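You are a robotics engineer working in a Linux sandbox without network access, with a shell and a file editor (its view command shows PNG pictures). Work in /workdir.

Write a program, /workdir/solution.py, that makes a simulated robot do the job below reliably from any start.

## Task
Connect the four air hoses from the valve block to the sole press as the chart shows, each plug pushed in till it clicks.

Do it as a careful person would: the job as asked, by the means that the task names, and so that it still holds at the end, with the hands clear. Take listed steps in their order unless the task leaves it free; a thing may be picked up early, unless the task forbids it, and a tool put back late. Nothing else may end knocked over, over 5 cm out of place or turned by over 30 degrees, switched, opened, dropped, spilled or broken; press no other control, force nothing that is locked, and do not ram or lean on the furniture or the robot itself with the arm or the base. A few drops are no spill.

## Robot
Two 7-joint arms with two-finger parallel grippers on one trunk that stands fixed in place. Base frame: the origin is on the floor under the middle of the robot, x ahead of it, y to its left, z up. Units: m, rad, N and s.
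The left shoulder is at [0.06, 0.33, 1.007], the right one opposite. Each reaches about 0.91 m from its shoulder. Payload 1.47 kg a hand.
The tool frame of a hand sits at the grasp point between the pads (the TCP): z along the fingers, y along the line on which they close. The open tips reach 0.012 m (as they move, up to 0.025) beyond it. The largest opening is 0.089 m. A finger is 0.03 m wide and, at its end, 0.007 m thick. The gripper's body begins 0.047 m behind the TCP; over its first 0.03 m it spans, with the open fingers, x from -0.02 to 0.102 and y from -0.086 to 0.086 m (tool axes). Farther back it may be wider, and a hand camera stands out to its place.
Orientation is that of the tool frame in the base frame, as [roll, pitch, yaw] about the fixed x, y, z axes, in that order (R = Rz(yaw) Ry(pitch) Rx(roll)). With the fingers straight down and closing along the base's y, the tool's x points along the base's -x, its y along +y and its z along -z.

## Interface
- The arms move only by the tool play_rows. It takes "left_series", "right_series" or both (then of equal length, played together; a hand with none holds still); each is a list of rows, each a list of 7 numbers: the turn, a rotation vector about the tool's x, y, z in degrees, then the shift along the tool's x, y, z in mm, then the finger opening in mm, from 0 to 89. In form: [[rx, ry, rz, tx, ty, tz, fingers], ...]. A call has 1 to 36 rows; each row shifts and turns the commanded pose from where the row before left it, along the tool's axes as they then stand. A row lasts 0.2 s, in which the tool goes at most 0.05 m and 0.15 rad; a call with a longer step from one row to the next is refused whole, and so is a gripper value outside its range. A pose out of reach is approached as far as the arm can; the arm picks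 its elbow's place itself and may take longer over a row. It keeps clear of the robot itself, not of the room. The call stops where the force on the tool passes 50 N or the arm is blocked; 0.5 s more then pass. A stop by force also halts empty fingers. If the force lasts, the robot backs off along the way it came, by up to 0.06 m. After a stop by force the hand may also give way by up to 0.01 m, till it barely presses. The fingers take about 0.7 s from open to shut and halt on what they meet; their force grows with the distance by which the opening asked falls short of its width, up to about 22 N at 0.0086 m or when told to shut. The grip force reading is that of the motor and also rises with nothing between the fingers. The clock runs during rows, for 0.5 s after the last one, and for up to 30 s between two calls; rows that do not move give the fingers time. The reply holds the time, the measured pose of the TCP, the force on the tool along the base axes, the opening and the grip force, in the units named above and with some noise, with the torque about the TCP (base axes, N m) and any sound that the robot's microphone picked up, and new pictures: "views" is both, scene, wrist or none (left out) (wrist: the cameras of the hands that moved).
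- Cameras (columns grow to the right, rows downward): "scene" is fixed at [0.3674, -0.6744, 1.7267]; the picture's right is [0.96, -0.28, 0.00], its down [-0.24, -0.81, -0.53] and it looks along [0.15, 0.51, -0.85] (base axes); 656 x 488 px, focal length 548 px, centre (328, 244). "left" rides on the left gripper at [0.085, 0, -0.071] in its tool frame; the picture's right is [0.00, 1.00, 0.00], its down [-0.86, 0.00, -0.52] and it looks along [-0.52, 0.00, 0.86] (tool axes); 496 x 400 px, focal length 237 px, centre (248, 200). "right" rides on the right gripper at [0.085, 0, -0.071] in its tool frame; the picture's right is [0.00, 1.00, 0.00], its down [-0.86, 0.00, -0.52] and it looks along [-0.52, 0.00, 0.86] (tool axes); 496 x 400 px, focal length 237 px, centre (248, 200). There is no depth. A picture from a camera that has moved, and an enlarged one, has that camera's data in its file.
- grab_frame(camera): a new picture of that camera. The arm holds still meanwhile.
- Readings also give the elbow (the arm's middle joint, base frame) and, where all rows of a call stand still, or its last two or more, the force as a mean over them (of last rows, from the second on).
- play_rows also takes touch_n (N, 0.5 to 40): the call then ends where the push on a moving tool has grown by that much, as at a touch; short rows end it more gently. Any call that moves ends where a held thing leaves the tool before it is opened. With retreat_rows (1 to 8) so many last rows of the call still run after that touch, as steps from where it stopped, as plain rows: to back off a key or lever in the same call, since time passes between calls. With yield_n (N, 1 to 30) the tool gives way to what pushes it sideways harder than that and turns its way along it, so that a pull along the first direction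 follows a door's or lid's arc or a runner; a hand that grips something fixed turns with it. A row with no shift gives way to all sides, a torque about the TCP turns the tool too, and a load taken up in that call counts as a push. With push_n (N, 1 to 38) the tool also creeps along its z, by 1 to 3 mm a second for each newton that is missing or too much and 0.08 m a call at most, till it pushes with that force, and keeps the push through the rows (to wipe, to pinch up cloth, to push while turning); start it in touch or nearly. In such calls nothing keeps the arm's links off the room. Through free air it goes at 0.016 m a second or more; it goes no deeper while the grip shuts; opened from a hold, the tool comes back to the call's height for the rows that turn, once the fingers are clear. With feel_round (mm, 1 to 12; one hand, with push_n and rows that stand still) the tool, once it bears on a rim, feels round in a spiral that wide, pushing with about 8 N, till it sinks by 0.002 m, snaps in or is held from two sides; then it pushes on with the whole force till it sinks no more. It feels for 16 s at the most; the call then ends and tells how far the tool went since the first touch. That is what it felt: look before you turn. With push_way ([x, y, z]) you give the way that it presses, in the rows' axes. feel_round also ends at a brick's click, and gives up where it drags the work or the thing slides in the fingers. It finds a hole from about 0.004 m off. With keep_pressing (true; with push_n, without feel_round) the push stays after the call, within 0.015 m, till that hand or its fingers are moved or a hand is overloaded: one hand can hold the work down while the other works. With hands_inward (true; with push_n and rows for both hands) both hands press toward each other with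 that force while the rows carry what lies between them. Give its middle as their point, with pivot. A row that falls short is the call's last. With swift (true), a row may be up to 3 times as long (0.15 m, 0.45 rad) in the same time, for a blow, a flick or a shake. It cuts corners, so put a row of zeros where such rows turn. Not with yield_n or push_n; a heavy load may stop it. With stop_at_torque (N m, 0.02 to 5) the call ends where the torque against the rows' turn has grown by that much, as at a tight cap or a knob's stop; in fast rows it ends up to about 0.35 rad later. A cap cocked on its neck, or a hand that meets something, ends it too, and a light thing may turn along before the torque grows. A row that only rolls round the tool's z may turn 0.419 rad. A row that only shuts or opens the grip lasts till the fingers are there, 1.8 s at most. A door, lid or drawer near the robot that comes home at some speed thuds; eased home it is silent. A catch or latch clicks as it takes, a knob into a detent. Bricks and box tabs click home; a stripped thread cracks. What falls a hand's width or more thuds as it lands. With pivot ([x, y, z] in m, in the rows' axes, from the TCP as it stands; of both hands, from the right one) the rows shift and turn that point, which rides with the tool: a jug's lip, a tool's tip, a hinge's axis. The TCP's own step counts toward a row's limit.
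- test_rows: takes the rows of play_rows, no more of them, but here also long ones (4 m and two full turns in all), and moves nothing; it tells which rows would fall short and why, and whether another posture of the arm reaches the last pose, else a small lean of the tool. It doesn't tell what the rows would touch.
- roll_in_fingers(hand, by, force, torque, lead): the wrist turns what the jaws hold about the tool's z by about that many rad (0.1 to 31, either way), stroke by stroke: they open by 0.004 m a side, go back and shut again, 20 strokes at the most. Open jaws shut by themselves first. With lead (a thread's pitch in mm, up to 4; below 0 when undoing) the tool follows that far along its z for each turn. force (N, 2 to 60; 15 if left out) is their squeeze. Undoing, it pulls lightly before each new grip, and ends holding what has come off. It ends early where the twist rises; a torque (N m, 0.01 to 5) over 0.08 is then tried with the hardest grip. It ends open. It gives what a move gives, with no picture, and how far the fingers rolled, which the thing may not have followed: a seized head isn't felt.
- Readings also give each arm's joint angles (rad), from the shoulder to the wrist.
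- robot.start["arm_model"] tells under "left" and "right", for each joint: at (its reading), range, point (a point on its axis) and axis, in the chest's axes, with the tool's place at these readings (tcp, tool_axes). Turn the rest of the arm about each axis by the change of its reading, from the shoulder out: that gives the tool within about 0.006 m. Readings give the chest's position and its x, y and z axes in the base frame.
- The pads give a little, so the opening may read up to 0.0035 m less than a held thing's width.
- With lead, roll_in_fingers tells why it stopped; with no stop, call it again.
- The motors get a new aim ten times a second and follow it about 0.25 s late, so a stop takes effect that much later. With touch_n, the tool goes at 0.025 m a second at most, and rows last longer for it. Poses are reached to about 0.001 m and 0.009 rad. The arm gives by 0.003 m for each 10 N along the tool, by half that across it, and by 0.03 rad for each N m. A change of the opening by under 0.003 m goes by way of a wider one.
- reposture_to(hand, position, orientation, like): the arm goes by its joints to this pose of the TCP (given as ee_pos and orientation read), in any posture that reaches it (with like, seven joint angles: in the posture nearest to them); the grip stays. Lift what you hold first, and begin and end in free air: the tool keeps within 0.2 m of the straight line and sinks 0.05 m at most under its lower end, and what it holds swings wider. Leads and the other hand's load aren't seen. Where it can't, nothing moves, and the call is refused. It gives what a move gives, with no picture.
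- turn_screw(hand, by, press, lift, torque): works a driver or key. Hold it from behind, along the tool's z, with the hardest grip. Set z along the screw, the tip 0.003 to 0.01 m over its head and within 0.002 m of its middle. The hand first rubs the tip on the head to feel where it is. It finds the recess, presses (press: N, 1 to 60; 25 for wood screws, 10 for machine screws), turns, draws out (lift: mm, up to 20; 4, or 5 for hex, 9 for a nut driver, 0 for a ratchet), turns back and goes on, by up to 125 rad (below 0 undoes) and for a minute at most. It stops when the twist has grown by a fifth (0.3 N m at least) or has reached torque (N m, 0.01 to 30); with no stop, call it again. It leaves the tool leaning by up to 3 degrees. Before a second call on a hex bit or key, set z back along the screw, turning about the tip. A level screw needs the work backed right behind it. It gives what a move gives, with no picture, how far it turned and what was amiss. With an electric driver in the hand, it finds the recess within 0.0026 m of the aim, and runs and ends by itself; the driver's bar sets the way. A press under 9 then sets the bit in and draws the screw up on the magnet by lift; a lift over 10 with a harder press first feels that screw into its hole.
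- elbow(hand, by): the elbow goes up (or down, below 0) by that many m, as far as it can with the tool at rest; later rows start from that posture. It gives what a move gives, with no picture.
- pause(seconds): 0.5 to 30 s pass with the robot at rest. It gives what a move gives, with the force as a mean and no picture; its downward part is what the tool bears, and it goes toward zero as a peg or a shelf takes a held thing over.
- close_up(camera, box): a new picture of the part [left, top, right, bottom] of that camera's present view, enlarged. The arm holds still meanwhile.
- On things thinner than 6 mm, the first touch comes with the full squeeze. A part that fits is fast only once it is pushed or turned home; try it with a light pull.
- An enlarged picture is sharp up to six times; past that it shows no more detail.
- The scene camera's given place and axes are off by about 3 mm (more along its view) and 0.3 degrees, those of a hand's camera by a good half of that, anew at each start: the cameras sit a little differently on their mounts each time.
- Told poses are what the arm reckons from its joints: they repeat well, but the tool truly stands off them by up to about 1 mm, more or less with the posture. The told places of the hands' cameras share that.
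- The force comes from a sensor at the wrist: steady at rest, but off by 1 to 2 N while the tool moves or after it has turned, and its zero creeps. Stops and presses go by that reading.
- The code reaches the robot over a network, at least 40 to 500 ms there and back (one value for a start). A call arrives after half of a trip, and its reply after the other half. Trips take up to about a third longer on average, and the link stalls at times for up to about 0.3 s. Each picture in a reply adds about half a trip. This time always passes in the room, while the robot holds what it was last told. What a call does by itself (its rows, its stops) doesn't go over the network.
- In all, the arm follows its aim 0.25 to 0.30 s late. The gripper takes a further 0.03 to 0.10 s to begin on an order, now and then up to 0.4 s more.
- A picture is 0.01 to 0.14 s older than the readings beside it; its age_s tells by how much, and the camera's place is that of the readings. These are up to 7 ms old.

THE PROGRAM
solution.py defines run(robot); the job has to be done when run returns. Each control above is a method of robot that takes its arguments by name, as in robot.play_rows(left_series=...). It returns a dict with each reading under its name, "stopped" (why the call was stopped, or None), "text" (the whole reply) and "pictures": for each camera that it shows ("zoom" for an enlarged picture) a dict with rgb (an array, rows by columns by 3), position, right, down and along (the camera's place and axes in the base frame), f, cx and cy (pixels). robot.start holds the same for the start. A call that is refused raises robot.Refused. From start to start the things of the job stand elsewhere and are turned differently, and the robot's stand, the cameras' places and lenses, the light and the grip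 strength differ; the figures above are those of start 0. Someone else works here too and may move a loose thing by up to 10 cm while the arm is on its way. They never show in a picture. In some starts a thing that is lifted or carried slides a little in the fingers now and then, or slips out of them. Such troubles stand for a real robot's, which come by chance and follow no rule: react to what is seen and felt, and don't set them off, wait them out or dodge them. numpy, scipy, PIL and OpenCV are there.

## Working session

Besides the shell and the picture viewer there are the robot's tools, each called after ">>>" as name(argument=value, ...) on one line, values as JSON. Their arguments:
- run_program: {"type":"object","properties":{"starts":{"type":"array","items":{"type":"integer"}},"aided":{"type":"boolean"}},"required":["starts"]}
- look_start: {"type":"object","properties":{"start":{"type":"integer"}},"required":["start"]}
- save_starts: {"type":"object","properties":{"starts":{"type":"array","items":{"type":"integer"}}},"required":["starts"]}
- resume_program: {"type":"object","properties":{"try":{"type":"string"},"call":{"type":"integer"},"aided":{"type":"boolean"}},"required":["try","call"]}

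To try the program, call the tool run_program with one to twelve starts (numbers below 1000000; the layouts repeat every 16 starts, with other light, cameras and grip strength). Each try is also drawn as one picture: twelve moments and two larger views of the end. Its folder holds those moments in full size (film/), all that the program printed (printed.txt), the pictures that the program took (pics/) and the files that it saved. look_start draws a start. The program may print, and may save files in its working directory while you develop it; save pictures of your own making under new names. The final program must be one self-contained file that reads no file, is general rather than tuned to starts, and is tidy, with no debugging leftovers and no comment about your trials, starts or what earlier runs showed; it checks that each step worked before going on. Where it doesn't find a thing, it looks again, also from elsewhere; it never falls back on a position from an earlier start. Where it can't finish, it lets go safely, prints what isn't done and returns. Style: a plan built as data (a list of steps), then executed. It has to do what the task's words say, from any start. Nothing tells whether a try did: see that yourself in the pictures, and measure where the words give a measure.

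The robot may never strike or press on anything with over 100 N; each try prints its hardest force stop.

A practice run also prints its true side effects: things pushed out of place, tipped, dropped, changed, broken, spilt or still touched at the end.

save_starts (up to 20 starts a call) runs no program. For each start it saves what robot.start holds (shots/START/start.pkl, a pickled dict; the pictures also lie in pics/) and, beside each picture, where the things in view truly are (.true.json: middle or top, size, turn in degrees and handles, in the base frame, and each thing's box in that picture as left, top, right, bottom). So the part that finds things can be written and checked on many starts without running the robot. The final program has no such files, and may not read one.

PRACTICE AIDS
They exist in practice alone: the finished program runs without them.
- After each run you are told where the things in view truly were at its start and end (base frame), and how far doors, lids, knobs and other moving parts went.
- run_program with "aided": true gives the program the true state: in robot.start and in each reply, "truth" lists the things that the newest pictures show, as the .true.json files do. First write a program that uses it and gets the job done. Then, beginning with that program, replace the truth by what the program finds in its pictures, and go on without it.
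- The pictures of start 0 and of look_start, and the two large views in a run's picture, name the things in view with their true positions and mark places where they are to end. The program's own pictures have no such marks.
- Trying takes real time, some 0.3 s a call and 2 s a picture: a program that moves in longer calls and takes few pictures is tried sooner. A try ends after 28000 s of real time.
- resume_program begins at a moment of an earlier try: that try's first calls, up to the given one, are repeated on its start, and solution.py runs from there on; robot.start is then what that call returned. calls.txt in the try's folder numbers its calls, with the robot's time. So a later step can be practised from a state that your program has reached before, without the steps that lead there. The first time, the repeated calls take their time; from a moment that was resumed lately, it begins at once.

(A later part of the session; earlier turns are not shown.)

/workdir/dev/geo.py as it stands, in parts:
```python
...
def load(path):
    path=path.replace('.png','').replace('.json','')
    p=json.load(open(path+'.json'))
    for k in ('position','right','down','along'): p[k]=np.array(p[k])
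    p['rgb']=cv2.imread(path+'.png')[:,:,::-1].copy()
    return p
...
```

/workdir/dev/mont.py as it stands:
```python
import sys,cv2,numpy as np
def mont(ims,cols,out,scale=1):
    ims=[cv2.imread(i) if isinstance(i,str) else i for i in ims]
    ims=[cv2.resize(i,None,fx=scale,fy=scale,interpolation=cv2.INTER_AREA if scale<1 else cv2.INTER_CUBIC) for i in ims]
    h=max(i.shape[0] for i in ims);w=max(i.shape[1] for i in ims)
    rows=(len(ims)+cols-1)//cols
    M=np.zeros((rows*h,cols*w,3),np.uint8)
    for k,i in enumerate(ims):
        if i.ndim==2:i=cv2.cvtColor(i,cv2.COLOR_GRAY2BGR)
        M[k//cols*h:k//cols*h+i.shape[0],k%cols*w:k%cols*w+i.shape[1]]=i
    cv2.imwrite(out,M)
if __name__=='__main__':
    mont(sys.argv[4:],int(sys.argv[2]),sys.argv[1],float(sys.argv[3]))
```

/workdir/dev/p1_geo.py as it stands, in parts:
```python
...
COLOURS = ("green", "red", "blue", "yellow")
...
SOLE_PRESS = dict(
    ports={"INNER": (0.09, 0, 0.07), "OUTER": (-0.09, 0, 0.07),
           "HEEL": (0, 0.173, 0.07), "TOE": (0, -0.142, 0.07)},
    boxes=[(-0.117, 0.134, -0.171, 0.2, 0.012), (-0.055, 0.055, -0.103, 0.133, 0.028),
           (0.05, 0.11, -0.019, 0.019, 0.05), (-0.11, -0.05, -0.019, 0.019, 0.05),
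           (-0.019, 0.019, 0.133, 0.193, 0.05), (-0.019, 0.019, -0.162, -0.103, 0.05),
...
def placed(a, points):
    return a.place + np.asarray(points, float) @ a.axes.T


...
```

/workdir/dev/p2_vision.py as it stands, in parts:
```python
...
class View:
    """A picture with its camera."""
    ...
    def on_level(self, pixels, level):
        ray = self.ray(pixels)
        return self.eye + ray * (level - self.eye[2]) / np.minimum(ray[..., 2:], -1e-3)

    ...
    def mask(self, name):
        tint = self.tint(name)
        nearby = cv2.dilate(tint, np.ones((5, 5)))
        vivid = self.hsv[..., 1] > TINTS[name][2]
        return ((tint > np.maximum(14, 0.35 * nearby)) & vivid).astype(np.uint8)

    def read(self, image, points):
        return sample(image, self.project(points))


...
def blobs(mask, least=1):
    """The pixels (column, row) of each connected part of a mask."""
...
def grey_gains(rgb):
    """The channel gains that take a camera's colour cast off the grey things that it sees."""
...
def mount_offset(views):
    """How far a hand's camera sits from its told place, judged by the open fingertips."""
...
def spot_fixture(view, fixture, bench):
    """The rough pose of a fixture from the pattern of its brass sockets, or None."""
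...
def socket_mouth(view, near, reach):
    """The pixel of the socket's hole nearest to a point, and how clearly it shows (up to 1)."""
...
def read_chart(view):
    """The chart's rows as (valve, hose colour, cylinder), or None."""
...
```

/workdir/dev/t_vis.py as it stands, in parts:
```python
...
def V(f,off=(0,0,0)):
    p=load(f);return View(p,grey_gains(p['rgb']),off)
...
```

```bash
cd /workdir; cat dev/p2_vision.py
```

```text
# ---------------------------------------------------------------- pictures

# Hue, half its range in degrees, and the least saturation.
TINTS = dict(red=(-3, 14, 0.3), yellow=(52, 11, 0.3), green=(137, 24, 0.3), blue=(224, 15, 0.36),
             brass=(41, 13, 0.27))


class View:
    """A picture with its camera."""

    def __init__(self, shot, gains=1.0, offset=(0, 0, 0)):
        self.axes = np.column_stack([shot["right"], shot["down"], shot["along"]])
        self.eye = np.asarray(shot["position"]) + self.axes @ offset
        self.focal = shot["f"]
        self.centre = np.array([shot["cx"], shot["cy"]]) - 0.5
        self.rgb = cv2.GaussianBlur((shot["rgb"] * gains).astype(np.float32), (0, 0), 0.7)
        self.hsv = cv2.cvtColor(self.rgb, cv2.COLOR_RGB2HSV)
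        self.bright = np.ascontiguousarray(self.hsv[..., 2])
        self.size = np.array(self.bright.shape[::-1])

    def project(self, points):
        local = (points - self.eye) @ self.axes
        return self.centre + self.focal * local[..., :2] / np.maximum(local[..., 2:], 1e-3)

    def shows(self, points, border=0):
        pixels = self.project(points)
        return np.all((pixels >= border) & (pixels <= self.size - 1 - border), axis=-1)

    def ray(self, pixels):
        flat = (np.asarray(pixels) - self.centre) / self.focal
        return unit(flat @ self.axes[:, :2].T + self.axes[:, 2])

    def on_level(self, pixels, level):
        ray = self.ray(pixels)
        return self.eye + ray * (level - self.eye[2]) / np.minimum(ray[..., 2:], -1e-3)

    def grain(self, point):
        """The size of a pixel at that point."""
        return (point - self.eye) @ self.axes[:, 2] / self.focal

    def tint(self, name):
        """How strongly each pixel has this colour."""
        hue, spread, least = TINTS[name]
        off = np.abs((self.hsv[..., 0] - hue + 180) % 360 - 180)
        saturation = self.hsv[..., 1]
        return (saturation * self.bright * np.clip((spread - off) / 4 + 0.5, 0, 1)
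                * np.clip(2 * saturation / least - 0.8, 0, 1))

    def mask(self, name):
        tint = self.tint(name)
        nearby = cv2.dilate(tint, np.ones((5, 5)))
        vivid = self.hsv[..., 1] > TINTS[name][2]
        return ((tint > np.maximum(14, 0.35 * nearby)) & vivid).astype(np.uint8)

    def read(self, image, points):
        return sample(image, self.project(points))


def sample(image, pixels):
    grid = np.asarray(pixels, np.float32)
    flat = grid.reshape(-1, grid.shape[-2], 2)
    return cv2.remap(image.astype(np.float32), flat, None, cv2.INTER_LINEAR,
                     borderMode=cv2.BORDER_REPLICATE).reshape(grid.shape[:-1])


def blobs(mask, least=1):
    """The pixels (column, row) of each connected part of a mask."""
    count, labels, stats, _ = cv2.connectedComponentsWithStats(mask.astype(np.uint8))
    found = []
    for label in range(1, count):
        left, top, width, height, area = stats[label]
        if area >= least:
            part = labels[top:top + height, left:left + width] == label
            found.append(np.argwhere(part)[:, ::-1] + (left, top))
    return found


def grey_gains(rgb):
    """The channel gains that take a camera's colour cast off the grey things that it sees."""
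    pixels = rgb.reshape(-1, 3)[::5].astype(float)
    gains = np.ones(3)
    for tolerance in (0.25, 0.12):
        even = pixels * gains
        grey = (np.ptp(even, axis=1) < tolerance * even.max(1)) & (np.abs(even.max(1) - 155) < 85)
        if grey.any():
            gains = 1 / np.median(pixels[grey] / pixels[grey].mean(1, keepdims=True), axis=0)
    return gains


def mount_offset(views):
    """How far a hand's camera sits from its told place, judged by the open fingertips."""
    bright = np.max([view.bright for view in views], axis=0)
    view, fine, corners = views[0], 8, []
    for side in (-1, 1):
        tip = OPEN_TIPS_MIDDLE + (side * OPEN_TIPS_SPAN / 2, 0, 0)
        first = view.centre + view.focal * tip[:2] / tip[2] + (-side * 30, -14)
        rows, columns = np.mgrid[:44 * fine, :60 * fine] / fine
        patch = sample(bright, first + np.dstack([side * columns, rows]))
        black, light = np.percentile(patch, (8, 65))
        parts = blobs(patch < black + 0.4 * (light - black), 200 * fine ** 2)
        if light < black + 50 or len(parts) != 1:
            return None
        outer = np.zeros(len(patch))
        np.maximum.at(outer, parts[0][:, 1], parts[0][:, 0])
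        top = np.argmax(np.bincount(parts[0][:, 1]) > 6 * fine)
        flank = np.arange(top + 3 * fine, min(top + 17 * fine, len(patch)))
        if top == 0 or len(flank) < 8 * fine:
            return None
        line = np.polyfit(flank, outer[flank], 1)
        if abs(line[0] - 0.64) > 0.1 or np.std(outer[flank] - np.polyval(line, flank)) > 2.5:
            return None
        corners.append(first + np.array([side * np.polyval(line, top), top]) / fine)
    depth = OPEN_TIPS_SPAN * view.focal / (corners[1][0] - corners[0][0])
    middle = (np.mean(corners, axis=0) - view.centre) / view.focal
    return OPEN_TIPS_MIDDLE - depth * np.r_[middle, 1] if abs(corners[0][1] - corners[1][1]) < 2.5 else None


# ---------------------------------------------------------------- finding the fixtures

def spot_fixture(view, fixture, bench):
    """The rough pose of a fixture from the pattern of its brass sockets, or None."""
    pattern = np.array(list(fixture["ports"].values()))
    level = bench + pattern[0, 2] - SOCKET_HEIGHT / 2
    spots = []
    for blob in blobs(cv2.morphologyEx(view.mask("brass"), cv2.MORPH_CLOSE, np.ones((2, 2))), 6):
        spot = view.on_level(blob.mean(0), level)
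        if 0.009 < (np.ptp(blob, axis=0).max() + 1) * view.grain(spot) < 0.045:
            spots.append(spot)
    best, least = None, 0.008
    span = pattern[-1] - pattern[0]
    for first, last in itertools.permutations(spots, 2):
        yaw = wrap(heading(last - first) - heading(span))
        if abs(length(last - first) - length(span)) > 0.015 or abs(yaw) > np.pi / 3:
            continue
        axes = turn(yaw * UP)
        pose = Pose((first + last - axes @ (pattern[0] + pattern[-1])) / 2, axes)
        miss = length(placed(pose, pattern)[:, None] - spots).min(1).max()
        if miss < least:
            best, least = Pose(np.r_[pose.place[:2], bench], axes), miss
    return best


def socket_mouth(view, near, reach):
    """The pixel of the socket's hole nearest to a point, and how clearly it shows (up to 1)."""
    cell = 0.0005
    half = int((reach + 0.01) / cell)
    rows, columns = np.mgrid[-half:half + 1, -half:half + 1] * cell
    grid = near + np.dstack([rows, columns, 0 * rows])
    brass = view.read(view.tint("brass"), grid)
    brass /= np.maximum(cv2.dilate(brass, np.ones((15, 15))), 30)
    radius = np.hypot(*np.mgrid[-18:19, -18:19]) * cell
    face, hole = (radius > 0.005) & (radius < 0.008), radius < 0.003
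    inside = cv2.filter2D(brass, -1, hole / hole.sum())
    angle = np.arctan2(*np.mgrid[-18:19, -18:19])
    sectors = [face & (np.cos(angle - k * np.pi / 3) > 0.8) for k in range(6)]
    around = np.array([cv2.filter2D(brass, -1, sector / sector.sum()) for sector in sectors])
    score = cv2.GaussianBlur((around.min(0) + around.mean(0)) / 2 - inside, (0, 0), 1)
    best = np.unravel_index(score.argmax(), score.shape)
    return view.project(grid[best]), score[best]


def measure_fixture(view, fixture, rough):
    """The pose of a fixture, with the bench's height, from the holes of its sockets, or None."""
    pattern = np.array(list(fixture["ports"].values()))
    mouths = [socket_mouth(view, port, 0.018) for port in placed(rough, pattern)]
    seen = [score > 0.3 for _, score in mouths]
    if sum(seen) < 3:
        return None
    pixels = np.array([pixel for pixel, _ in mouths])[seen]

    def pose(x):
        return Pose(rough.place + x[:3], turn(x[3] * UP) @ rough.axes)

    fit = least_squares(lambda x: (view.project(placed(pose(x), pattern[seen])) - pixels).ravel(),
                        np.zeros(4))
    return pose(fit.x) if np.abs(fit.fun).max() * view.grain(rough.place) < 0.0015 else None


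# ---------------------------------------------------------------- reading the chart

def print_pattern(ink):
    """Lettering cut to its outline and scaled, so that two can be compared by a dot product."""
    left, top, width, height = cv2.boundingRect(ink.astype(np.uint8))
    if width < 3 or height < 3:
        return np.zeros(32 * 96)
    cut = ink[top:top + height, left:left + width].astype(np.float32)
    cut = cv2.GaussianBlur(cut, (0, 0), height / 12, borderType=cv2.BORDER_CONSTANT)
    cut = cv2.resize(cut, (96, 32), interpolation=cv2.INTER_AREA).ravel()
    return unit(cut - cut.mean())


def read_labels(cells, words):
    """Which of the words stands in each black cell, or None where that isn't plain."""
    seen, known = [], []
    for cell in cells:
        dark = cell < np.mean(np.percentile(cell, (5, 95)))
        parts = blobs(dark, 50)
        if not parts:
            return None
        box = np.zeros(cell.shape, np.uint8)
        cv2.fillConvexPoly(box, cv2.convexHull(max(parts, key=len).astype(np.int32)), 1)
        seen.append(print_pattern(cv2.erode(box, np.ones((7, 7)), borderValue=0) & ~dark))
    for word in words:
        sheet = np.zeros((120, 500), np.uint8)
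        cv2.putText(sheet, word, (20, 95), cv2.FONT_HERSHEY_SIMPLEX, 3, 1, 11)
        known.append(print_pattern(sheet))
    likeness = np.array(seen) @ np.array(known).T
    ranked = sorted((sum(likeness[row, k] for row, k in enumerate(order)), order)
                    for order in itertools.permutations(range(len(words))))
    (second, _), (best, order) = ranked[-2:]
    return [words[k] for k in order] if best > 0.4 * len(words) and best > second + 0.2 else None


def read_chart(view):
    """The chart's rows as (valve, hose colour, cylinder), or None."""
    bars = []
    for colour in COLOURS:
        lines = []
        for blob in blobs(view.mask(colour), 80):
            short, long = sorted(cv2.minAreaRect(blob.astype(np.float32))[1])
            if 7 * short < long < 40 * short and len(blob) > 0.7 * (short + 1) * (long + 1):
                middle = blob.mean(0)
                along = np.linalg.svd(blob - middle, full_matrices=False)[2][0]
                along *= np.sign((view.ray(middle - along) - view.ray(middle + along)) @ LEFT)
                lines.append((len(blob), colour, [middle - along * long / 2, middle + along * long / 2]))
        if not lines:
            return None
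        bars.append(max(lines, key=lambda line: line[0])[1:])
    across = bars[0][1][1] - bars[0][1][0]
    bars.sort(key=lambda bar: bar[1][0] @ (-across[1], across[0]))
    ends = np.float32([end for _, pair in bars for end in pair])
    square = np.float32([(x, 40 + 80 * row) for row in range(4) for x in (110, 430)])
    warp = cv2.findHomography(ends, square)[0]
    if warp is None or length(cv2.perspectiveTransform(ends[None], warp)[0] - square).max() > 10:
        return None
    rows = np.split(cv2.warpPerspective(view.bright, warp, (660, 320), borderValue=255), 4)
    valves = read_labels([row[:, 10:110] for row in rows], list(VALVE_BLOCK["ports"]))
    cylinders = read_labels([row[:, 430:] for row in rows], list(SOLE_PRESS["ports"]))
    if valves is None or cylinders is None:
        return None
    return list(zip(valves, [colour for colour, _ in bars], cylinders))


# ---------------------------------------------------------------- finding plugs

def spot_plugs(view, colour, level):
    """Rough poses of the plugs of one colour, taken to lie flat with their axis at that level."""
    mask = view.mask(colour)
    fine = cv2.resize(mask.astype(np.float32), None, fx=2, fy=2, interpolation=cv2.INTER_CUBIC) > 0.5
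    pixels = np.dstack(np.meshgrid(np.arange(view.size[0]), np.arange(view.size[1])))
    grain = cv2.resize(np.minimum(view.grain(view.on_level(pixels, level)), 0.004), None, fx=2, fy=2)
    thickness = cv2.distanceTransform(fine.astype(np.uint8), cv2.DIST_L2, 5) * grain / 2
    angles = np.radians(np.arange(0, 360, 4))
    along = np.array([toward(angle) for angle in angles])
    across = np.cross(UP, along)
    plugs = []
    for core in blobs(thickness > 0.0047, 3):
        centre = view.on_level((core.mean(0) - 0.5) / 2, level)
        if np.ptp(core, axis=0).max() * view.grain(centre) / 2 > 0.032:
            continue

        def mean(image, stations, sides):
            s, t = np.array(list(itertools.product(stations, sides))).T / 1000
            return view.read(image, centre + along[:, None] * s[:, None] + across[:, None] * t[:, None]).mean(1)

        light = mean(view.bright, (-6, 0, 6), (0,)).mean()
        body = mean(mask, (-10, -6, 6, 10), (-6, 0, 6))
        clear = 1 - mean(mask, (-8, 0, 8), (-12, -10, 10, 12))
        collar = 1 - mean(mask, (18, 21, 24, 27), (-2, 0, 2))
        boot = mean(view.bright < 0.5 * light, (-18, -16, -14), (-2, 0, 2))
        hose = np.max([mean(mask, (-23, -26, -29, -32), (side,)) * (1 - abs(side) / 10)
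                       for side in range(-3, 4)], axis=0)
        score = 2 * body + clear + collar + boot + hose
        best = score.argmax()
        if body[best] > 0.7 and clear[best] > 0.5 and hose[best] + boot[best] > 0.6:
            plugs.append((score[best], Pose(centre, axes_from(along[best], UP))))
    return [plug for _, plug in sorted(plugs, key=lambda pair: -pair[0])]


# ---------------------------------------------------------------- fitting shapes to edges

Edges = namedtuple("Edges", "points along inner tinted")


def edge(first, last, inner=None, count=7):
    """Points on a straight edge; with inner, the colour lies on that point's side of it."""
    first, last = np.asarray(first, float), np.asarray(last, float)
    points = first + np.linspace(0.12, 0.88, count)[:, None] * (last - first)
    return Edges(points, np.tile(unit(last - first), (count, 1)),
                 np.tile(first if inner is None else inner, (count, 1)), np.full(count, inner is not None))


def join(edges):
    return Edges(*(np.concatenate(part) for part in zip(*edges)))


def plug_outline(eye, held=False):
    """The edges of a plug that show from eye, in its own axes; fingers shade a held one's sides."""
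    faces = [toward(k * np.pi / 3) for k in range(6)]
    facing = [unit(eye - FLAT * face) @ face > 0 for face in faces]
    edges = []
    for k in range(6):
        before, after = (CORNER * toward((k + side) * np.pi / 3) for side in (-0.5, 0.5))
        if facing[k]:
            for station in (BODY, -BODY):
                edges.append(edge(before + station * UP, after + station * UP, FLAT * faces[k]))
            edges.append(edge(before + COLLAR * UP, after + COLLAR * UP, count=5))
        if facing[k] and facing[(k + 1) % 6]:
            edges.append(edge(after - BODY * UP, after + BODY * UP))
            edges.append(edge(after + BODY * UP, after + COLLAR * UP, count=5))
        elif (facing[k] or facing[(k + 1) % 6]) and not held:
            edges.append(edge(after - BODY * UP, after + BODY * UP, np.zeros(3), 14))
    if held:
        for side in (-PIN, PIN):
            rim = side * unit(np.cross(UP, eye))
            edges.append(edge(rim + (COLLAR + 0.002) * UP, rim + (TIP - 0.002) * UP))
    return join(edges)


def socket_outline(eye):
    """The edges of a socket's brass that show from eye, from the middle of its top."""
    facing = heading(eye)
    edges = []
    for side in (-1, 1):
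        rim = SOCKET_RADIUS * toward(facing + side * np.arccos(min(1, SOCKET_RADIUS / length(eye[:2]))))
        edges.append(edge(rim, rim - 0.013 * UP, -0.006 * UP, 16))
    far = facing + np.pi if eye[2] > 0 else facing
    arcs = [(SOCKET_RADIUS, far + np.linspace(-1.3, 1.3, 24), lambda point: point - 0.002 * UP)]
    if unit(eye)[2] > 0.15:
        arcs.append((RING_RADIUS, np.linspace(0, 2 * np.pi, 24, endpoint=False), lambda point: 2 * point))
    for radius, angles, inner in arcs:
        points = radius * np.array([toward(angle) for angle in angles])
        edges.append(Edges(points, unit(np.cross(UP, points)), inner(points), np.full(len(points), True)))
    return join(edges)


def trace_edges(view, tint, pose, edges, reach):
    """Search across each edge point: its pixel, the edge's normal, and whether one was found."""
    pixels = view.project(placed(pose, edges.points))
    along = unit(view.project(placed(pose, edges.points + 1e-4 * edges.along)) - pixels)
    normal = along[:, ::-1] * (1, -1)
    inward = np.sum((view.project(placed(pose, edges.inner)) - pixels) * normal, axis=1) > 0
    normal[inward] *= -1
    span = max(3.0, reach / view.grain(pose.place))
    offsets = np.arange(-np.ceil(span) - 4, np.ceil(span) + 4.1, 0.5)
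    lines = pixels[:, None] + offsets[:, None] * normal[:, None]

    def profile(image):
        return np.mean([sample(image, lines + k * along[:, None]) for k in range(-2, 3)], axis=0)

    colour, light = profile(tint), np.log(profile(view.bright) + 15)
    fall = colour[:, 6:-10] - colour[:, 10:-6]
    ends = (colour[:, 16:] < 0.45 * colour[:, :-16]) & (colour[:, :-16] > 6)
    change = np.abs(light[:, 6:-10] - light[:, 10:-6])
    tinted = edges.tinted[:, None]
    slope = np.where(tinted, fall, change)
    peak = (slope >= np.roll(slope, 1, 1)) & (slope > np.roll(slope, -1, 1))
    peak &= np.where(tinted, ends & (fall > 2), change > 0.04)
    peak[:, [0, -1]] = False
    offsets = offsets[8:-8]
    best = np.argmax(peak * np.sqrt(np.abs(slope)) * np.exp(-(offsets / span) ** 2), axis=1)
    index = np.arange(len(best))
    low, top, high = (slope[index, best + k] for k in (-1, 0, 1))
    shift = offsets[best] + 0.25 * np.clip((high - low) / np.maximum(2 * top - low - high, 1e-9), -1, 1)
    found = peak[index, best] & view.shows(placed(pose, edges.points), 5)
    return pixels + shift[:, None] * normal, normal, found


def fit_shape(views, colour, outline, guess, doubt, reaches):
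    """Fit a shape's pose to its edges in the views.

    doubt is how far guess may be off along and about its own axes. Returns the pose and, for
    each view, the share of the coloured outline that is borne out.
    """
    tints = [view.tint(colour) for view in views]
    doubt, x = np.asarray(doubt), np.zeros(6)

    def pose(x):
        return compose(guess, Pose(x[:3] * doubt[:3], turn(x[3:] * doubt[3:])))

    def misses(x, view, edges, pixels, normal, _):
        return np.sum((view.project(placed(pose(x), edges.points)) - pixels) * normal, axis=1)

    for reach in reaches:
        traces = []
        for view, tint in zip(views, tints):
            edges = outline(placed(inverse(pose(x)), view.eye))
            pixels, normal, found = trace_edges(view, tint, pose(x), edges, reach)
            traces.append((view, edges, pixels, normal, found & (edges.tinted | (reach < 0.002))))
        used = np.concatenate([trace[-1] for trace in traces])
        slack = max(0.6, 0.15 * reach / views[-1].grain(guess.place))
        for _ in range(5):
            miss, *moved = (np.concatenate([misses(x + step, *trace) for trace in traces])
                            for step in 1e-3 * np.eye(7, 6, -1))
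            slopes = (np.array(moved) - miss) * 1e3
            weighted = slopes * used / (1 + (miss / slack) ** 2)
            x = x - np.linalg.solve(weighted @ slopes.T + np.eye(6), weighted @ miss + x)
    support = [np.mean((trace[-1] & (np.abs(misses(x, *trace)) < 2))[trace[1].tinted]) for trace in traces]
    return pose(x), support
```

```bash
cd /workdir; cat dev/x_lib.py; cat dev/t_vis.py; cat dev/geo.py
```

```text
import numpy as np, pickle, time, os, cv2
from scipy.spatial.transform import Rotation as Rot
np.set_printoptions(precision=4,suppress=True,linewidth=170)
UP=np.array([0,0,1.])
def unit(v): v=np.asarray(v,float); return v/np.linalg.norm(v)
def rot(w): return cv2.Rodrigues(np.asarray(w,float))[0]
def rotvec(R): return Rot.from_matrix(R).as_rotvec()
class Arm:
    def __init__(s,start,h):
        m=start['arm_model'][h]; C=np.array(start['chest axes']).T; c=np.array(start['chest position'])
        s.q0=np.array(m['at']); s.lo,s.hi=np.array(m['range']).T
        s.P=np.array(m['point'])@C.T+c; s.A=np.array([unit(C@a) for a in m['axis']])
        s.p=C@m['tcp']+c; s.R=Rot.from_matrix(C@np.array(m['tool_axes']).T).as_matrix()
    def fk(s,q):
        R=np.eye(3);t=np.zeros(3);P=np.empty((7,3));A=np.empty((7,3))
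        for i in range(7):
            P[i]=R@s.P[i]+t;A[i]=R@s.A[i]
            R=R@rot(s.A[i]*(q[i]-s.q0[i]));t=P[i]-R@s.P[i]
        return R@s.p+t,R@s.R,P,A
    def ik(s,p,R,q,it=60):
        q=np.array(q,float)
        for k in range(it):
            p1,R1,P,A=s.fk(q);e=np.r_[p-p1,0.3*cv2.Rodrigues(R@R1.T)[0][:,0]]
            if e@e<1e-8: return q
            J=np.vstack([np.cross(A,p1-P).T,0.3*A.T])
            d=J.T@np.linalg.solve(J@J.T+(1e-4+0.1*(e@e))*np.eye(6),e)
            q=np.clip(q+d*min(1,0.4/abs(d).max()),s.lo+.03,s.hi-.03)
        return None
CAM=np.array([0.085,0,-0.071]); CAMR=np.array([[0,1,0],[-.8563,0,-.5165],[-.5165,0,.8563]]).T
def proj(p,X):
    d=np.asarray(X)-p['position'];z=d@p['along']
    return np.stack([p['cx']+p['f']*(d@p['right'])/z,p['cy']+p['f']*(d@p['down'])/z],-1)
class B:
    def __init__(s,robot):
        s.robot=robot;s.r=robot.start
        s.g={h:s.r[h+'_grip_width']*1000 if s.r[h+'_grip_force']<3 else 0 for h in('left','right')}
    def pose(s,h): return np.array(s.r[h+'_ee_pos']),Rot.from_euler('xyz',s.r[h+'_orientation']).as_matrix()
    def show(s,h,tag=''):
        r=s.r
        print(tag,h,r['clock'],r[h+'_ee_pos'],'F',r[h+'_ft_force'],'w',r[h+'_grip_width'],r[h+'_grip_force'],'q',r[h+'_joint angles'],r['stopped'],{k:v for k,v in r.items() if not k.startswith(('left_','right_','chest')) and 'joints allow' not in k and k not in('text','pictures','truth','clock','stopped')})
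    def go(s,h,p,R=None,g=None,step=0.04,**k):
        p0,R0=s.pose(h); R=R0 if R is None else R
        if g is not None: s.g[h]=g
        w=rotvec(R0.T@R)
        n=min(36,int(max(np.linalg.norm(p-p0)/step,np.linalg.norm(w)/0.13))+1)
        rows=[[float(x) for x in [*np.degrees(w/n),*((R0@rot(w*i/n)).T@(p-p0)/n*1000),s.g[h]]] for i in range(n)]
        s.r=s.robot.play_rows(**{h+'_series':rows},**k)
        p1,R1=s.pose(h); s.show(h,'go err %s %s'%((p1-p)*1000,rotvec(R1@R.T)))
    def grip(s,h,g,n=1,**k):
        s.g[h]=g; s.r=s.robot.play_rows(**{h+'_series':[[0,0,0,0,0,0,g]]*n},**k); s.show(h,'grip')
    def snap(s,h,X=None,z=1):
        if X is None: return s.robot.grab_frame(camera=h)['pictures'][h]
        if h=='scene': c=s.scene;W,H=656,488
        else:
            p,R=s.pose(h);M=R@CAMR;c=dict(position=p+R@CAM,right=M[:,0],down=M[:,1],along=M[:,2],f=237,cx=248,cy=200);W,H=496,400
        u,v=proj(c,X);w,hh=W/z/2,H/z/2;u=np.clip(u,w,W-w);v=np.clip(v,hh,H-hh)
        return s.robot.close_up(camera=h,box=[float(x) for x in(u-w,v-hh,u+w,v+hh)])['pictures']['zoom']
    def truth(s,name):
        r=s.robot.grab_frame(camera='scene'); s.scene=r['pictures']['scene']
        t=[t for t in r['truth'] if t['name'].startswith(name)];print([(x['centre'],x.get('tilt'),x.get('corners',[0,0])[:2]) for x in t]);return t
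def toolR(a,up,al):
    """a: plug axis, up: side from which the hand comes"""
    z=a*np.cos(al)-up*np.sin(al); x=a*np.sin(al)+up*np.cos(al)
    return np.column_stack([x,np.cross(z,x),z])
def lookat(eye,X,down):
    a=unit(X-eye);r=unit(np.cross(down,a));R=np.column_stack([r,np.cross(a,r),a])@CAMR.T
    R=Rot.from_matrix(R).as_matrix()
    return eye-R@CAM,R
def best_q(arm,p,R,near=None):
    out=[]
    w=p-R[:,2]*0.25-arm.P[0]
    q1=np.arctan2(w[1],w[0])*arm.A[0][2]
    for q5 in(-1,0,1):
        for q7 in(-2,0,2):
            q=arm.ik(p,R,[q1,.3,0,1.6,q5,1.3,q7])
            if q is not None: out.append((abs(q[2])+0.2*abs(q[4])+3*max(0,abs(q[6])-2.7)+(q[5]<0)*2,list(q)))
    return min(out)[1] if out else None
def repo(b,h,p,R):
    arm=Arm(b.robot.start if 'arm_model' in b.robot.start else pickle.load(open('/workdir/shots/0/start.pkl','rb')),h)
    q=best_q(arm,p,R); print('like',np.array(q))
    b.r=b.robot.reposture_to(hand=h,position=[float(x) for x in p],orientation=[float(x) for x in Rot.from_matrix(R).as_euler('xyz')],like=[float(x) for x in q])
    p1,R1=b.pose(h); b.show(h,'repo err %s %s'%((p1-p)*1000,rotvec(R1@R.T)))
import sys,glob,pickle,json,time
exec(open('dev/p1_geo.py').read()+open('dev/p2_vision.py').read())
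sys.path.insert(0,'dev'); from geo import load
def V(f,off=(0,0,0)):
    p=load(f);return View(p,grey_gains(p['rgb']),off)
def draw(v,pose,outline,scale=2,gamma=.6):
    im=cv2.resize((255*np.clip(v.rgb[:,:,::-1]/255.,0,1)**gamma).astype(np.uint8),None,fx=scale,fy=scale,interpolation=cv2.INTER_CUBIC)
    e=outline(placed(inverse(pose),v.eye))
    for (u,w),t in zip((v.project(placed(pose,e.points))+.5)*scale-.5,e.tinted): cv2.circle(im,(int(round(u)),int(round(w))),1,(255,0,255) if t else (0,255,255),-1)
    return im
if __name__=='__main__':
  for s in list(range(32))+[48,64]:
    out=[]
    for c in('scene','left','right'):
        v=V(f'shots/{s}/pics/000_{c}');r=[spot_fixture(v,F,.74) for F in(VALVE_BLOCK,SOLE_PRESS)];ch=read_chart(v)
        out.append(' '.join('-' if x is None else '%.3f,%.3f'%tuple(x.place[:2]) for x in r)+' '+('-' if ch is None else ''.join(a+b[0]+c[0] for a,b,c in ch)))
    print(s,' | '.join(out))
  P='runs/008_start0/pics/'
  L=[V(P+n) for n in('000_left','002_left','015_left')];R=[V(P+n) for n in('000_right','005_right','007_right')]
  ol,orr=mount_offset(L),mount_offset(R);print(ol,orr,mount_offset(L[2:]),mount_offset(R[2:]))
  print(read_chart(V(P+'018_left')),read_chart(V(P+'019_zoom')))
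  for n,o,F in(('016_zoom',ol,VALVE_BLOCK),('015_left',ol,VALVE_BLOCK),('008_zoom',orr,SOLE_PRESS),('007_right',orr,SOLE_PRESS)):
    v=V(P+n,o);r=spot_fixture(V(P+'000_scene'),F,.74);m=measure_fixture(v,F,r);print(n,m.place,heading(m.axes[:,0]),[socket_mouth(v,p,.018)[1].round(2) for p in placed(m,list(F['ports'].values()))])
  for n,o in(('002_left',ol),('005_right',orr)):
    v=V(P+n,o)
    for c in COLOURS: print(n,c,[(p.place.round(3).tolist(),int(np.degrees(heading(p.axes[:,2])))) for p in spot_plugs(v,c,.747)])
import numpy as np, json, cv2, pickle
np.set_printoptions(precision=4,suppress=True,linewidth=170)
def load(path):
    path=path.replace('.png','').replace('.json','')
    p=json.load(open(path+'.json'))
    for k in ('position','right','down','along'): p[k]=np.array(p[k])
    p['rgb']=cv2.imread(path+'.png')[:,:,::-1].copy()
    return p
def ray(p,u,v):
    d=p['along']+p['right']*(u-p['cx'])/p['f']+p['down']*(v-p['cy'])/p['f']
    return d/np.linalg.norm(d)
def onz(p,u,v,z):
    d=ray(p,u,v); return p['position']+d*(z-p['position'][2])/d[2]
def tri(obs):
    A=np.zeros((3,3));b=np.zeros(3)
    for p,u,v in obs:
        d=ray(p,u,v);M=np.eye(3)-np.outer(d,d);A+=M;b+=M@p['position']
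    X=np.linalg.solve(A,b)
    return X,[round(1000*np.linalg.norm(np.cross(ray(p,u,v),X-p['position'])),2) for p,u,v in obs]
def proj(p,X):
    d=np.asarray(X)-p['position'];z=d@p['along']
    return np.stack([p['cx']+p['f']*(d@p['right'])/z,p['cy']+p['f']*(d@p['down'])/z],-1)
```

View /workdir/start0/pics/000_scene.png

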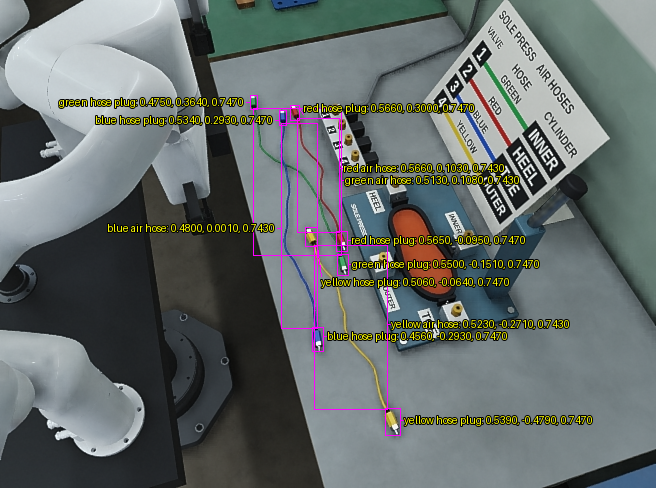

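```bash
cd /workdir; ls runs/008_start0/pics runs/004_start0/pics | grep png | tr '\n' ' '; python dev/mont.py /tmp/m.png 3 1 runs/008_start0/pics/{002_left,005_right,008_zoom,016_zoom,018_left,019_zoom}.png; cat dev/x3.py
```

```text
000_left.png 000_right.png 000_scene.png 004_left.png 005_zoom.png 013_zoom.png 017_scene.png 018_zoom.png 020_zoom.png 021_scene.png 023_zoom.png 024_scene.png 026_zoom.png 027_scene.png 029_left.png 030_zoom.png 033_right.png 034_zoom.png 035_scene.png 036_zoom.png 000_left.png 000_right.png 000_scene.png 002_left.png 005_right.png 007_right.png 008_zoom.png 011_right.png 015_left.png 016_zoom.png 018_left.png 019_zoom.png 022_zoom.png 024_zoom.png 026_zoom.png 028_zoom.png def run(robot):
    b=B(robot); A=np.array; b.scene=robot.start['pictures']['scene']
    p=A([.66,-.2,1.0]); v=unit(p-A([.1,0,0])-b.scene['position']); z=unit(A([1.,0,0])-v*v[0]); y=v; x=np.cross(y,z)
    R=np.column_stack([x,y,z])
    if R[2,0]<0: R=R@np.diag([-1,-1,1])
    repo(b,'right',p,R); b.grip('right',28); out=[(b.pose('right'),b.snap('scene',p-z*.14,3.2))]
    R=R@rot([0,0,np.pi/2])
    if R[2,0]<0: R=R@np.diag([-1,-1,1])
    b.go('right',p,R); out.append((b.pose('right'),b.snap('scene',p-z*.14,3.2)))
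    pickle.dump(out,open('o.pkl','wb'))
```

View /tmp/m.png

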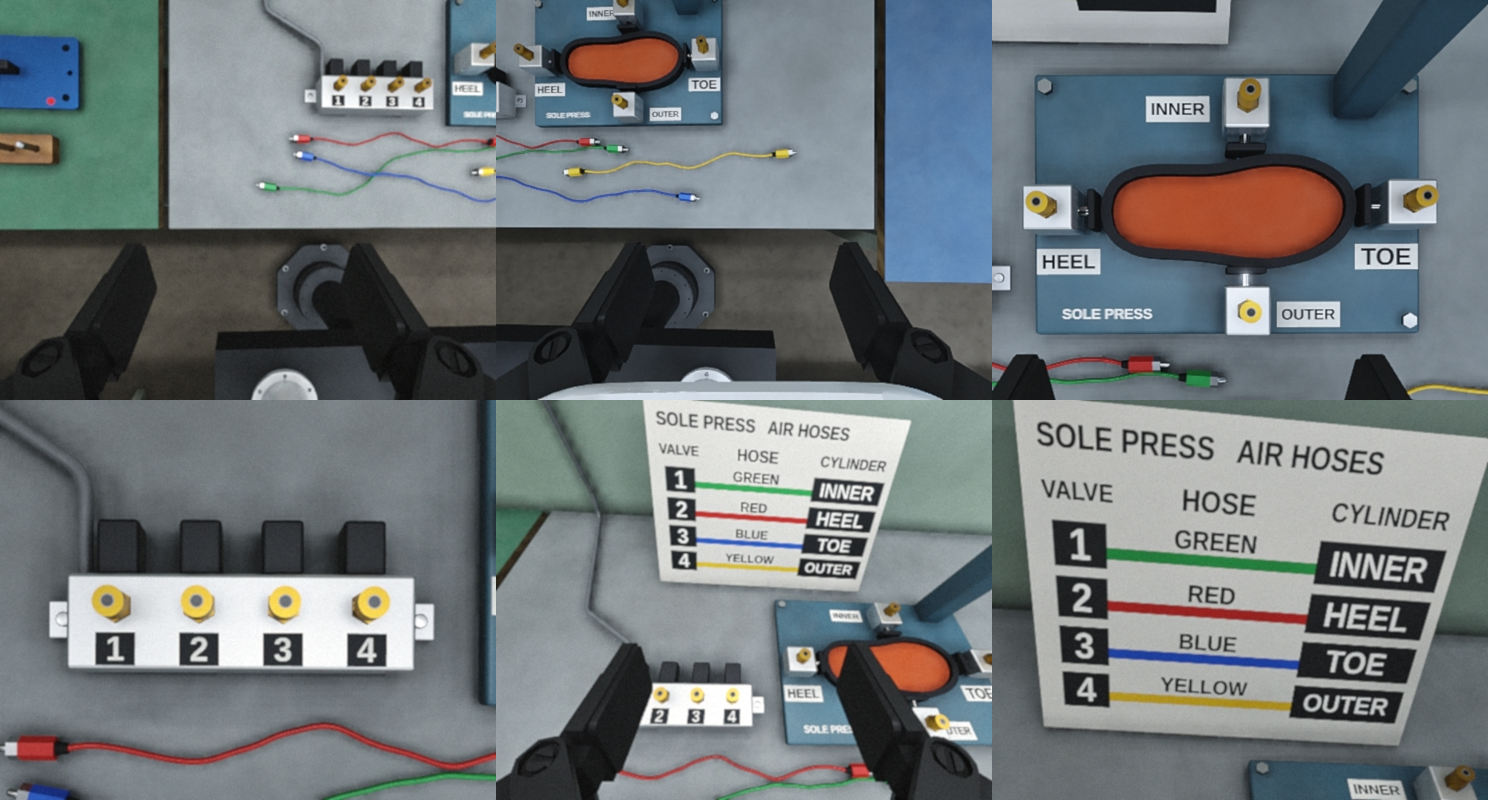

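```bash
cd /workdir; cat > /tmp/a.py <<'E'
import sys; sys.path.insert(0,'dev')
from t_vis import *
P='runs/008_start0/pics/'
L=[V(P+n) for n in('000_left','002_left','015_left')];R=[V(P+n) for n in('000_right','005_right','007_right')]
ol,orr=mount_offset(L),mount_offset(R);print(ol,orr)
for n in('008_zoom','007_right','005_right','011_right','000_right'):
  v=V(P+n,orr);r=spot_fixture(V(P+'000_right',orr),SOLE_PRESS,.74)
  print(n,r.place, v.eye)
  for k,p in SOLE_PRESS['ports'].items():
    px,s=socket_mouth(v,placed(r,p),.018);print('  ',k,px,round(s,2),v.on_level(px,.81))
v=V(P+'019_zoom')
for colour in COLOURS:
    for blob in blobs(v.mask(colour),80):
        short,long=sorted(cv2.minAreaRect(blob.astype(np.float32))[1]);print(colour,len(blob),short,long,len(blob)/(short+1)/(long+1))
E
python /tmp/a.py
```

```text
[-0.0002 -0.0005  0.0042] [ 0.001  -0.0009 -0.0016]
008_zoom [ 0.7146 -0.1906  0.74  ] [ 0.641  -0.1507  1.1191]
   INNER [258.1369  88.7866] 0.81 [ 0.801  -0.1904  0.81  ]
   OUTER [258.2994 311.6621] 0.81 [ 0.6196 -0.1897  0.81  ]
   HEEL [ 44.0455 201.1951] 0.8 [ 0.7105 -0.0156  0.81  ]
   TOE [434.8687 195.0048] 0.79 [ 0.7139 -0.334   0.81  ]
007_right [ 0.7146 -0.1906  0.74  ] [ 0.6411 -0.1503  1.1192]
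   INNER [277.6579  75.9257] 0.57 [ 0.801  -0.1904  0.81  ]
   OUTER [277.7311 215.1774] 0.58 [ 0.6196 -0.1897  0.81  ]
   HEEL [143.8802 146.1313] 0.54 [ 0.7105 -0.0156  0.81  ]
   TOE [388.0657 142.3124] 0.53 [ 0.7139 -0.334   0.81  ]
005_right [ 0.7146 -0.1906  0.74  ] [ 0.4501 -0.4217  1.2023]
   INNER [122.1691   7.5099] 0.13 [ 0.777  -0.1904  0.81  ]
   OUTER [120.3739  98.9638] 0.27 [ 0.6216 -0.1872  0.81  ]
   HEEL [22.0481 48.1309] 0.21 [ 0.7134 -0.0121  0.81  ]
   TOE [204.7059  41.0427] 0.21 [ 0.7154 -0.3321  0.81  ]
011_right [ 0.7146 -0.1906  0.74  ] [ 0.4499 -0.2033  0.9225]
   INNER [240.6097 123.6274] 0.39 [ 0.7931 -0.1909  0.81  ]
   OUTER [234.464  187.4911] 0.59 [ 0.6231 -0.1907  0.81  ]
   HEEL [ 81.5567 156.7073] 0.17 [ 0.6829 -0.0226  0.81  ]
   TOE [369.0965 154.4603] 0.17 [ 0.6905 -0.3351  0.81  ]
000_right [ 0.7146 -0.1906  0.74  ] [ 0.2351 -0.2218  1.2358]
   INNER [254.1122 294.5939] 0.07 [ 0.8    -0.2039  0.81  ]
   OUTER [260.7074 249.74  ] 0.11 [ 0.6336 -0.1902  0.81  ]
   HEEL [329.9887 264.2659] 0.1 [ 0.6829 -0.0146  0.81  ]
   TOE [208.8582 271.8367] 0.09 [ 0.7095 -0.3215  0.81  ]
green 2162 10.321012496948242 212.37852478027344 0.8949931503930587
red 2082 10.555736541748047 200.83738708496094 0.8926505522619459
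blue 1629 8.660463333129883 192.63108825683594 0.8708593951724828
yellow 1660 9.043190956115723 183.50633239746094 0.8958289470335872
```

```bash
cd /workdir; python - <<'E'
import re
s=open('dev/p1_geo.py').read()
s=s.replace('''{"INNER": (0.09, 0, 0.07), "OUTER": (-0.09, 0, 0.07),
           "HEEL": (0, 0.173, 0.07), "TOE": (0, -0.142, 0.07)}''','''{"INNER": (0.09, 0, 0.072), "OUTER": (-0.09, 0, 0.072),
           "HEEL": (0, 0.173, 0.072), "TOE": (0.004, -0.143, 0.072)}''')
open('dev/p1_geo.py','w').write(s)
E
cat > /tmp/a.py <<'E'
import sys; sys.path.insert(0,'dev')
src=open('dev/p1_geo.py').read()+open('dev/p2_vision.py').read()
src=src.replace("    rows = np.split(cv2","    cv2.imwrite('/tmp/w.png',cv2.warpPerspective(view.bright, warp, (660, 320), borderValue=255))\n    rows = np.split(cv2").replace("    (second, _), (best, order) = ranked[-2:]","    print(likeness.round(2));(second, _), (best, order) = ranked[-2:]").replace("    if warp is None or","    print(ends,cv2.perspectiveTransform(ends[None], warp)[0] - square)\n    if warp is None or")
exec(src)
from geo import load
def V(f,off=(0,0,0)):
    p=load(f);return View(p,grey_gains(p['rgb']),off)
P='runs/008_start0/pics/'
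print(read_chart(V(P+'018_left')),read_chart(V(P+'019_zoom')))
E
python /tmp/a.py
```

```text
[[197.7135  84.0956]
 [315.8733  92.9912]
 [198.7229 113.2718]
 [310.8806 120.959 ]
 [198.5865 139.5667]
 [306.7208 146.4186]
 [199.755  163.6518]
 [301.9391 169.4763]] [[-0.1151 -0.0047]
 [-0.3065 -0.0328]
 [ 0.8347  0.0522]
 [-0.1508 -0.0194]
 [-1.2673 -0.0813]
 [ 1.1691  0.1284]
 [ 0.5622  0.035 ]
 [-0.7263 -0.0775]]
[[0.24 0.57 0.3  0.45]
 [0.38 0.87 0.5  0.26]
 [0.64 0.61 0.68 0.46]
 [0.44 0.04 0.22 0.93]]
[[ 0.79  0.22  0.17 -0.15]
 [ 0.18 -0.09  0.84  0.13]
 [-0.07 -0.01 -0.06  0.76]
 [ 0.29  0.68 -0.18  0.01]]
[[112.5351 152.9818]
 [324.3141 168.9294]
 [114.3988 205.2233]
 [314.752  219.1609]
 [114.782  252.5157]
 [307.024  264.7526]
 [115.8285 295.6437]
 [299.0221 306.3539]] [[-0.4257  0.067 ]
 [ 0.1704  0.0061]
 [ 0.725  -0.0677]
 [-0.4667  0.023 ]
 [-0.2532 -0.0631]
 [ 0.5009 -0.0663]
 [-0.042   0.0635]
 [-0.2088  0.0376]]
[[0.22 0.56 0.29 0.41]
 [0.27 0.93 0.48 0.09]
 [0.67 0.67 0.79 0.23]
 [0.44 0.02 0.24 0.94]]
[[ 0.95  0.37  0.09 -0.17]
 [ 0.11 -0.12  0.95  0.1 ]
 [-0.11 -0.06  0.03  0.93]
 [ 0.36  0.91 -0.15 -0.07]]
None None[ WARN:0@0.235] global loadsave.cpp:1063 imwrite_ Unsupported depth image for selected encoder is fallbacked to CV_8U.
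```

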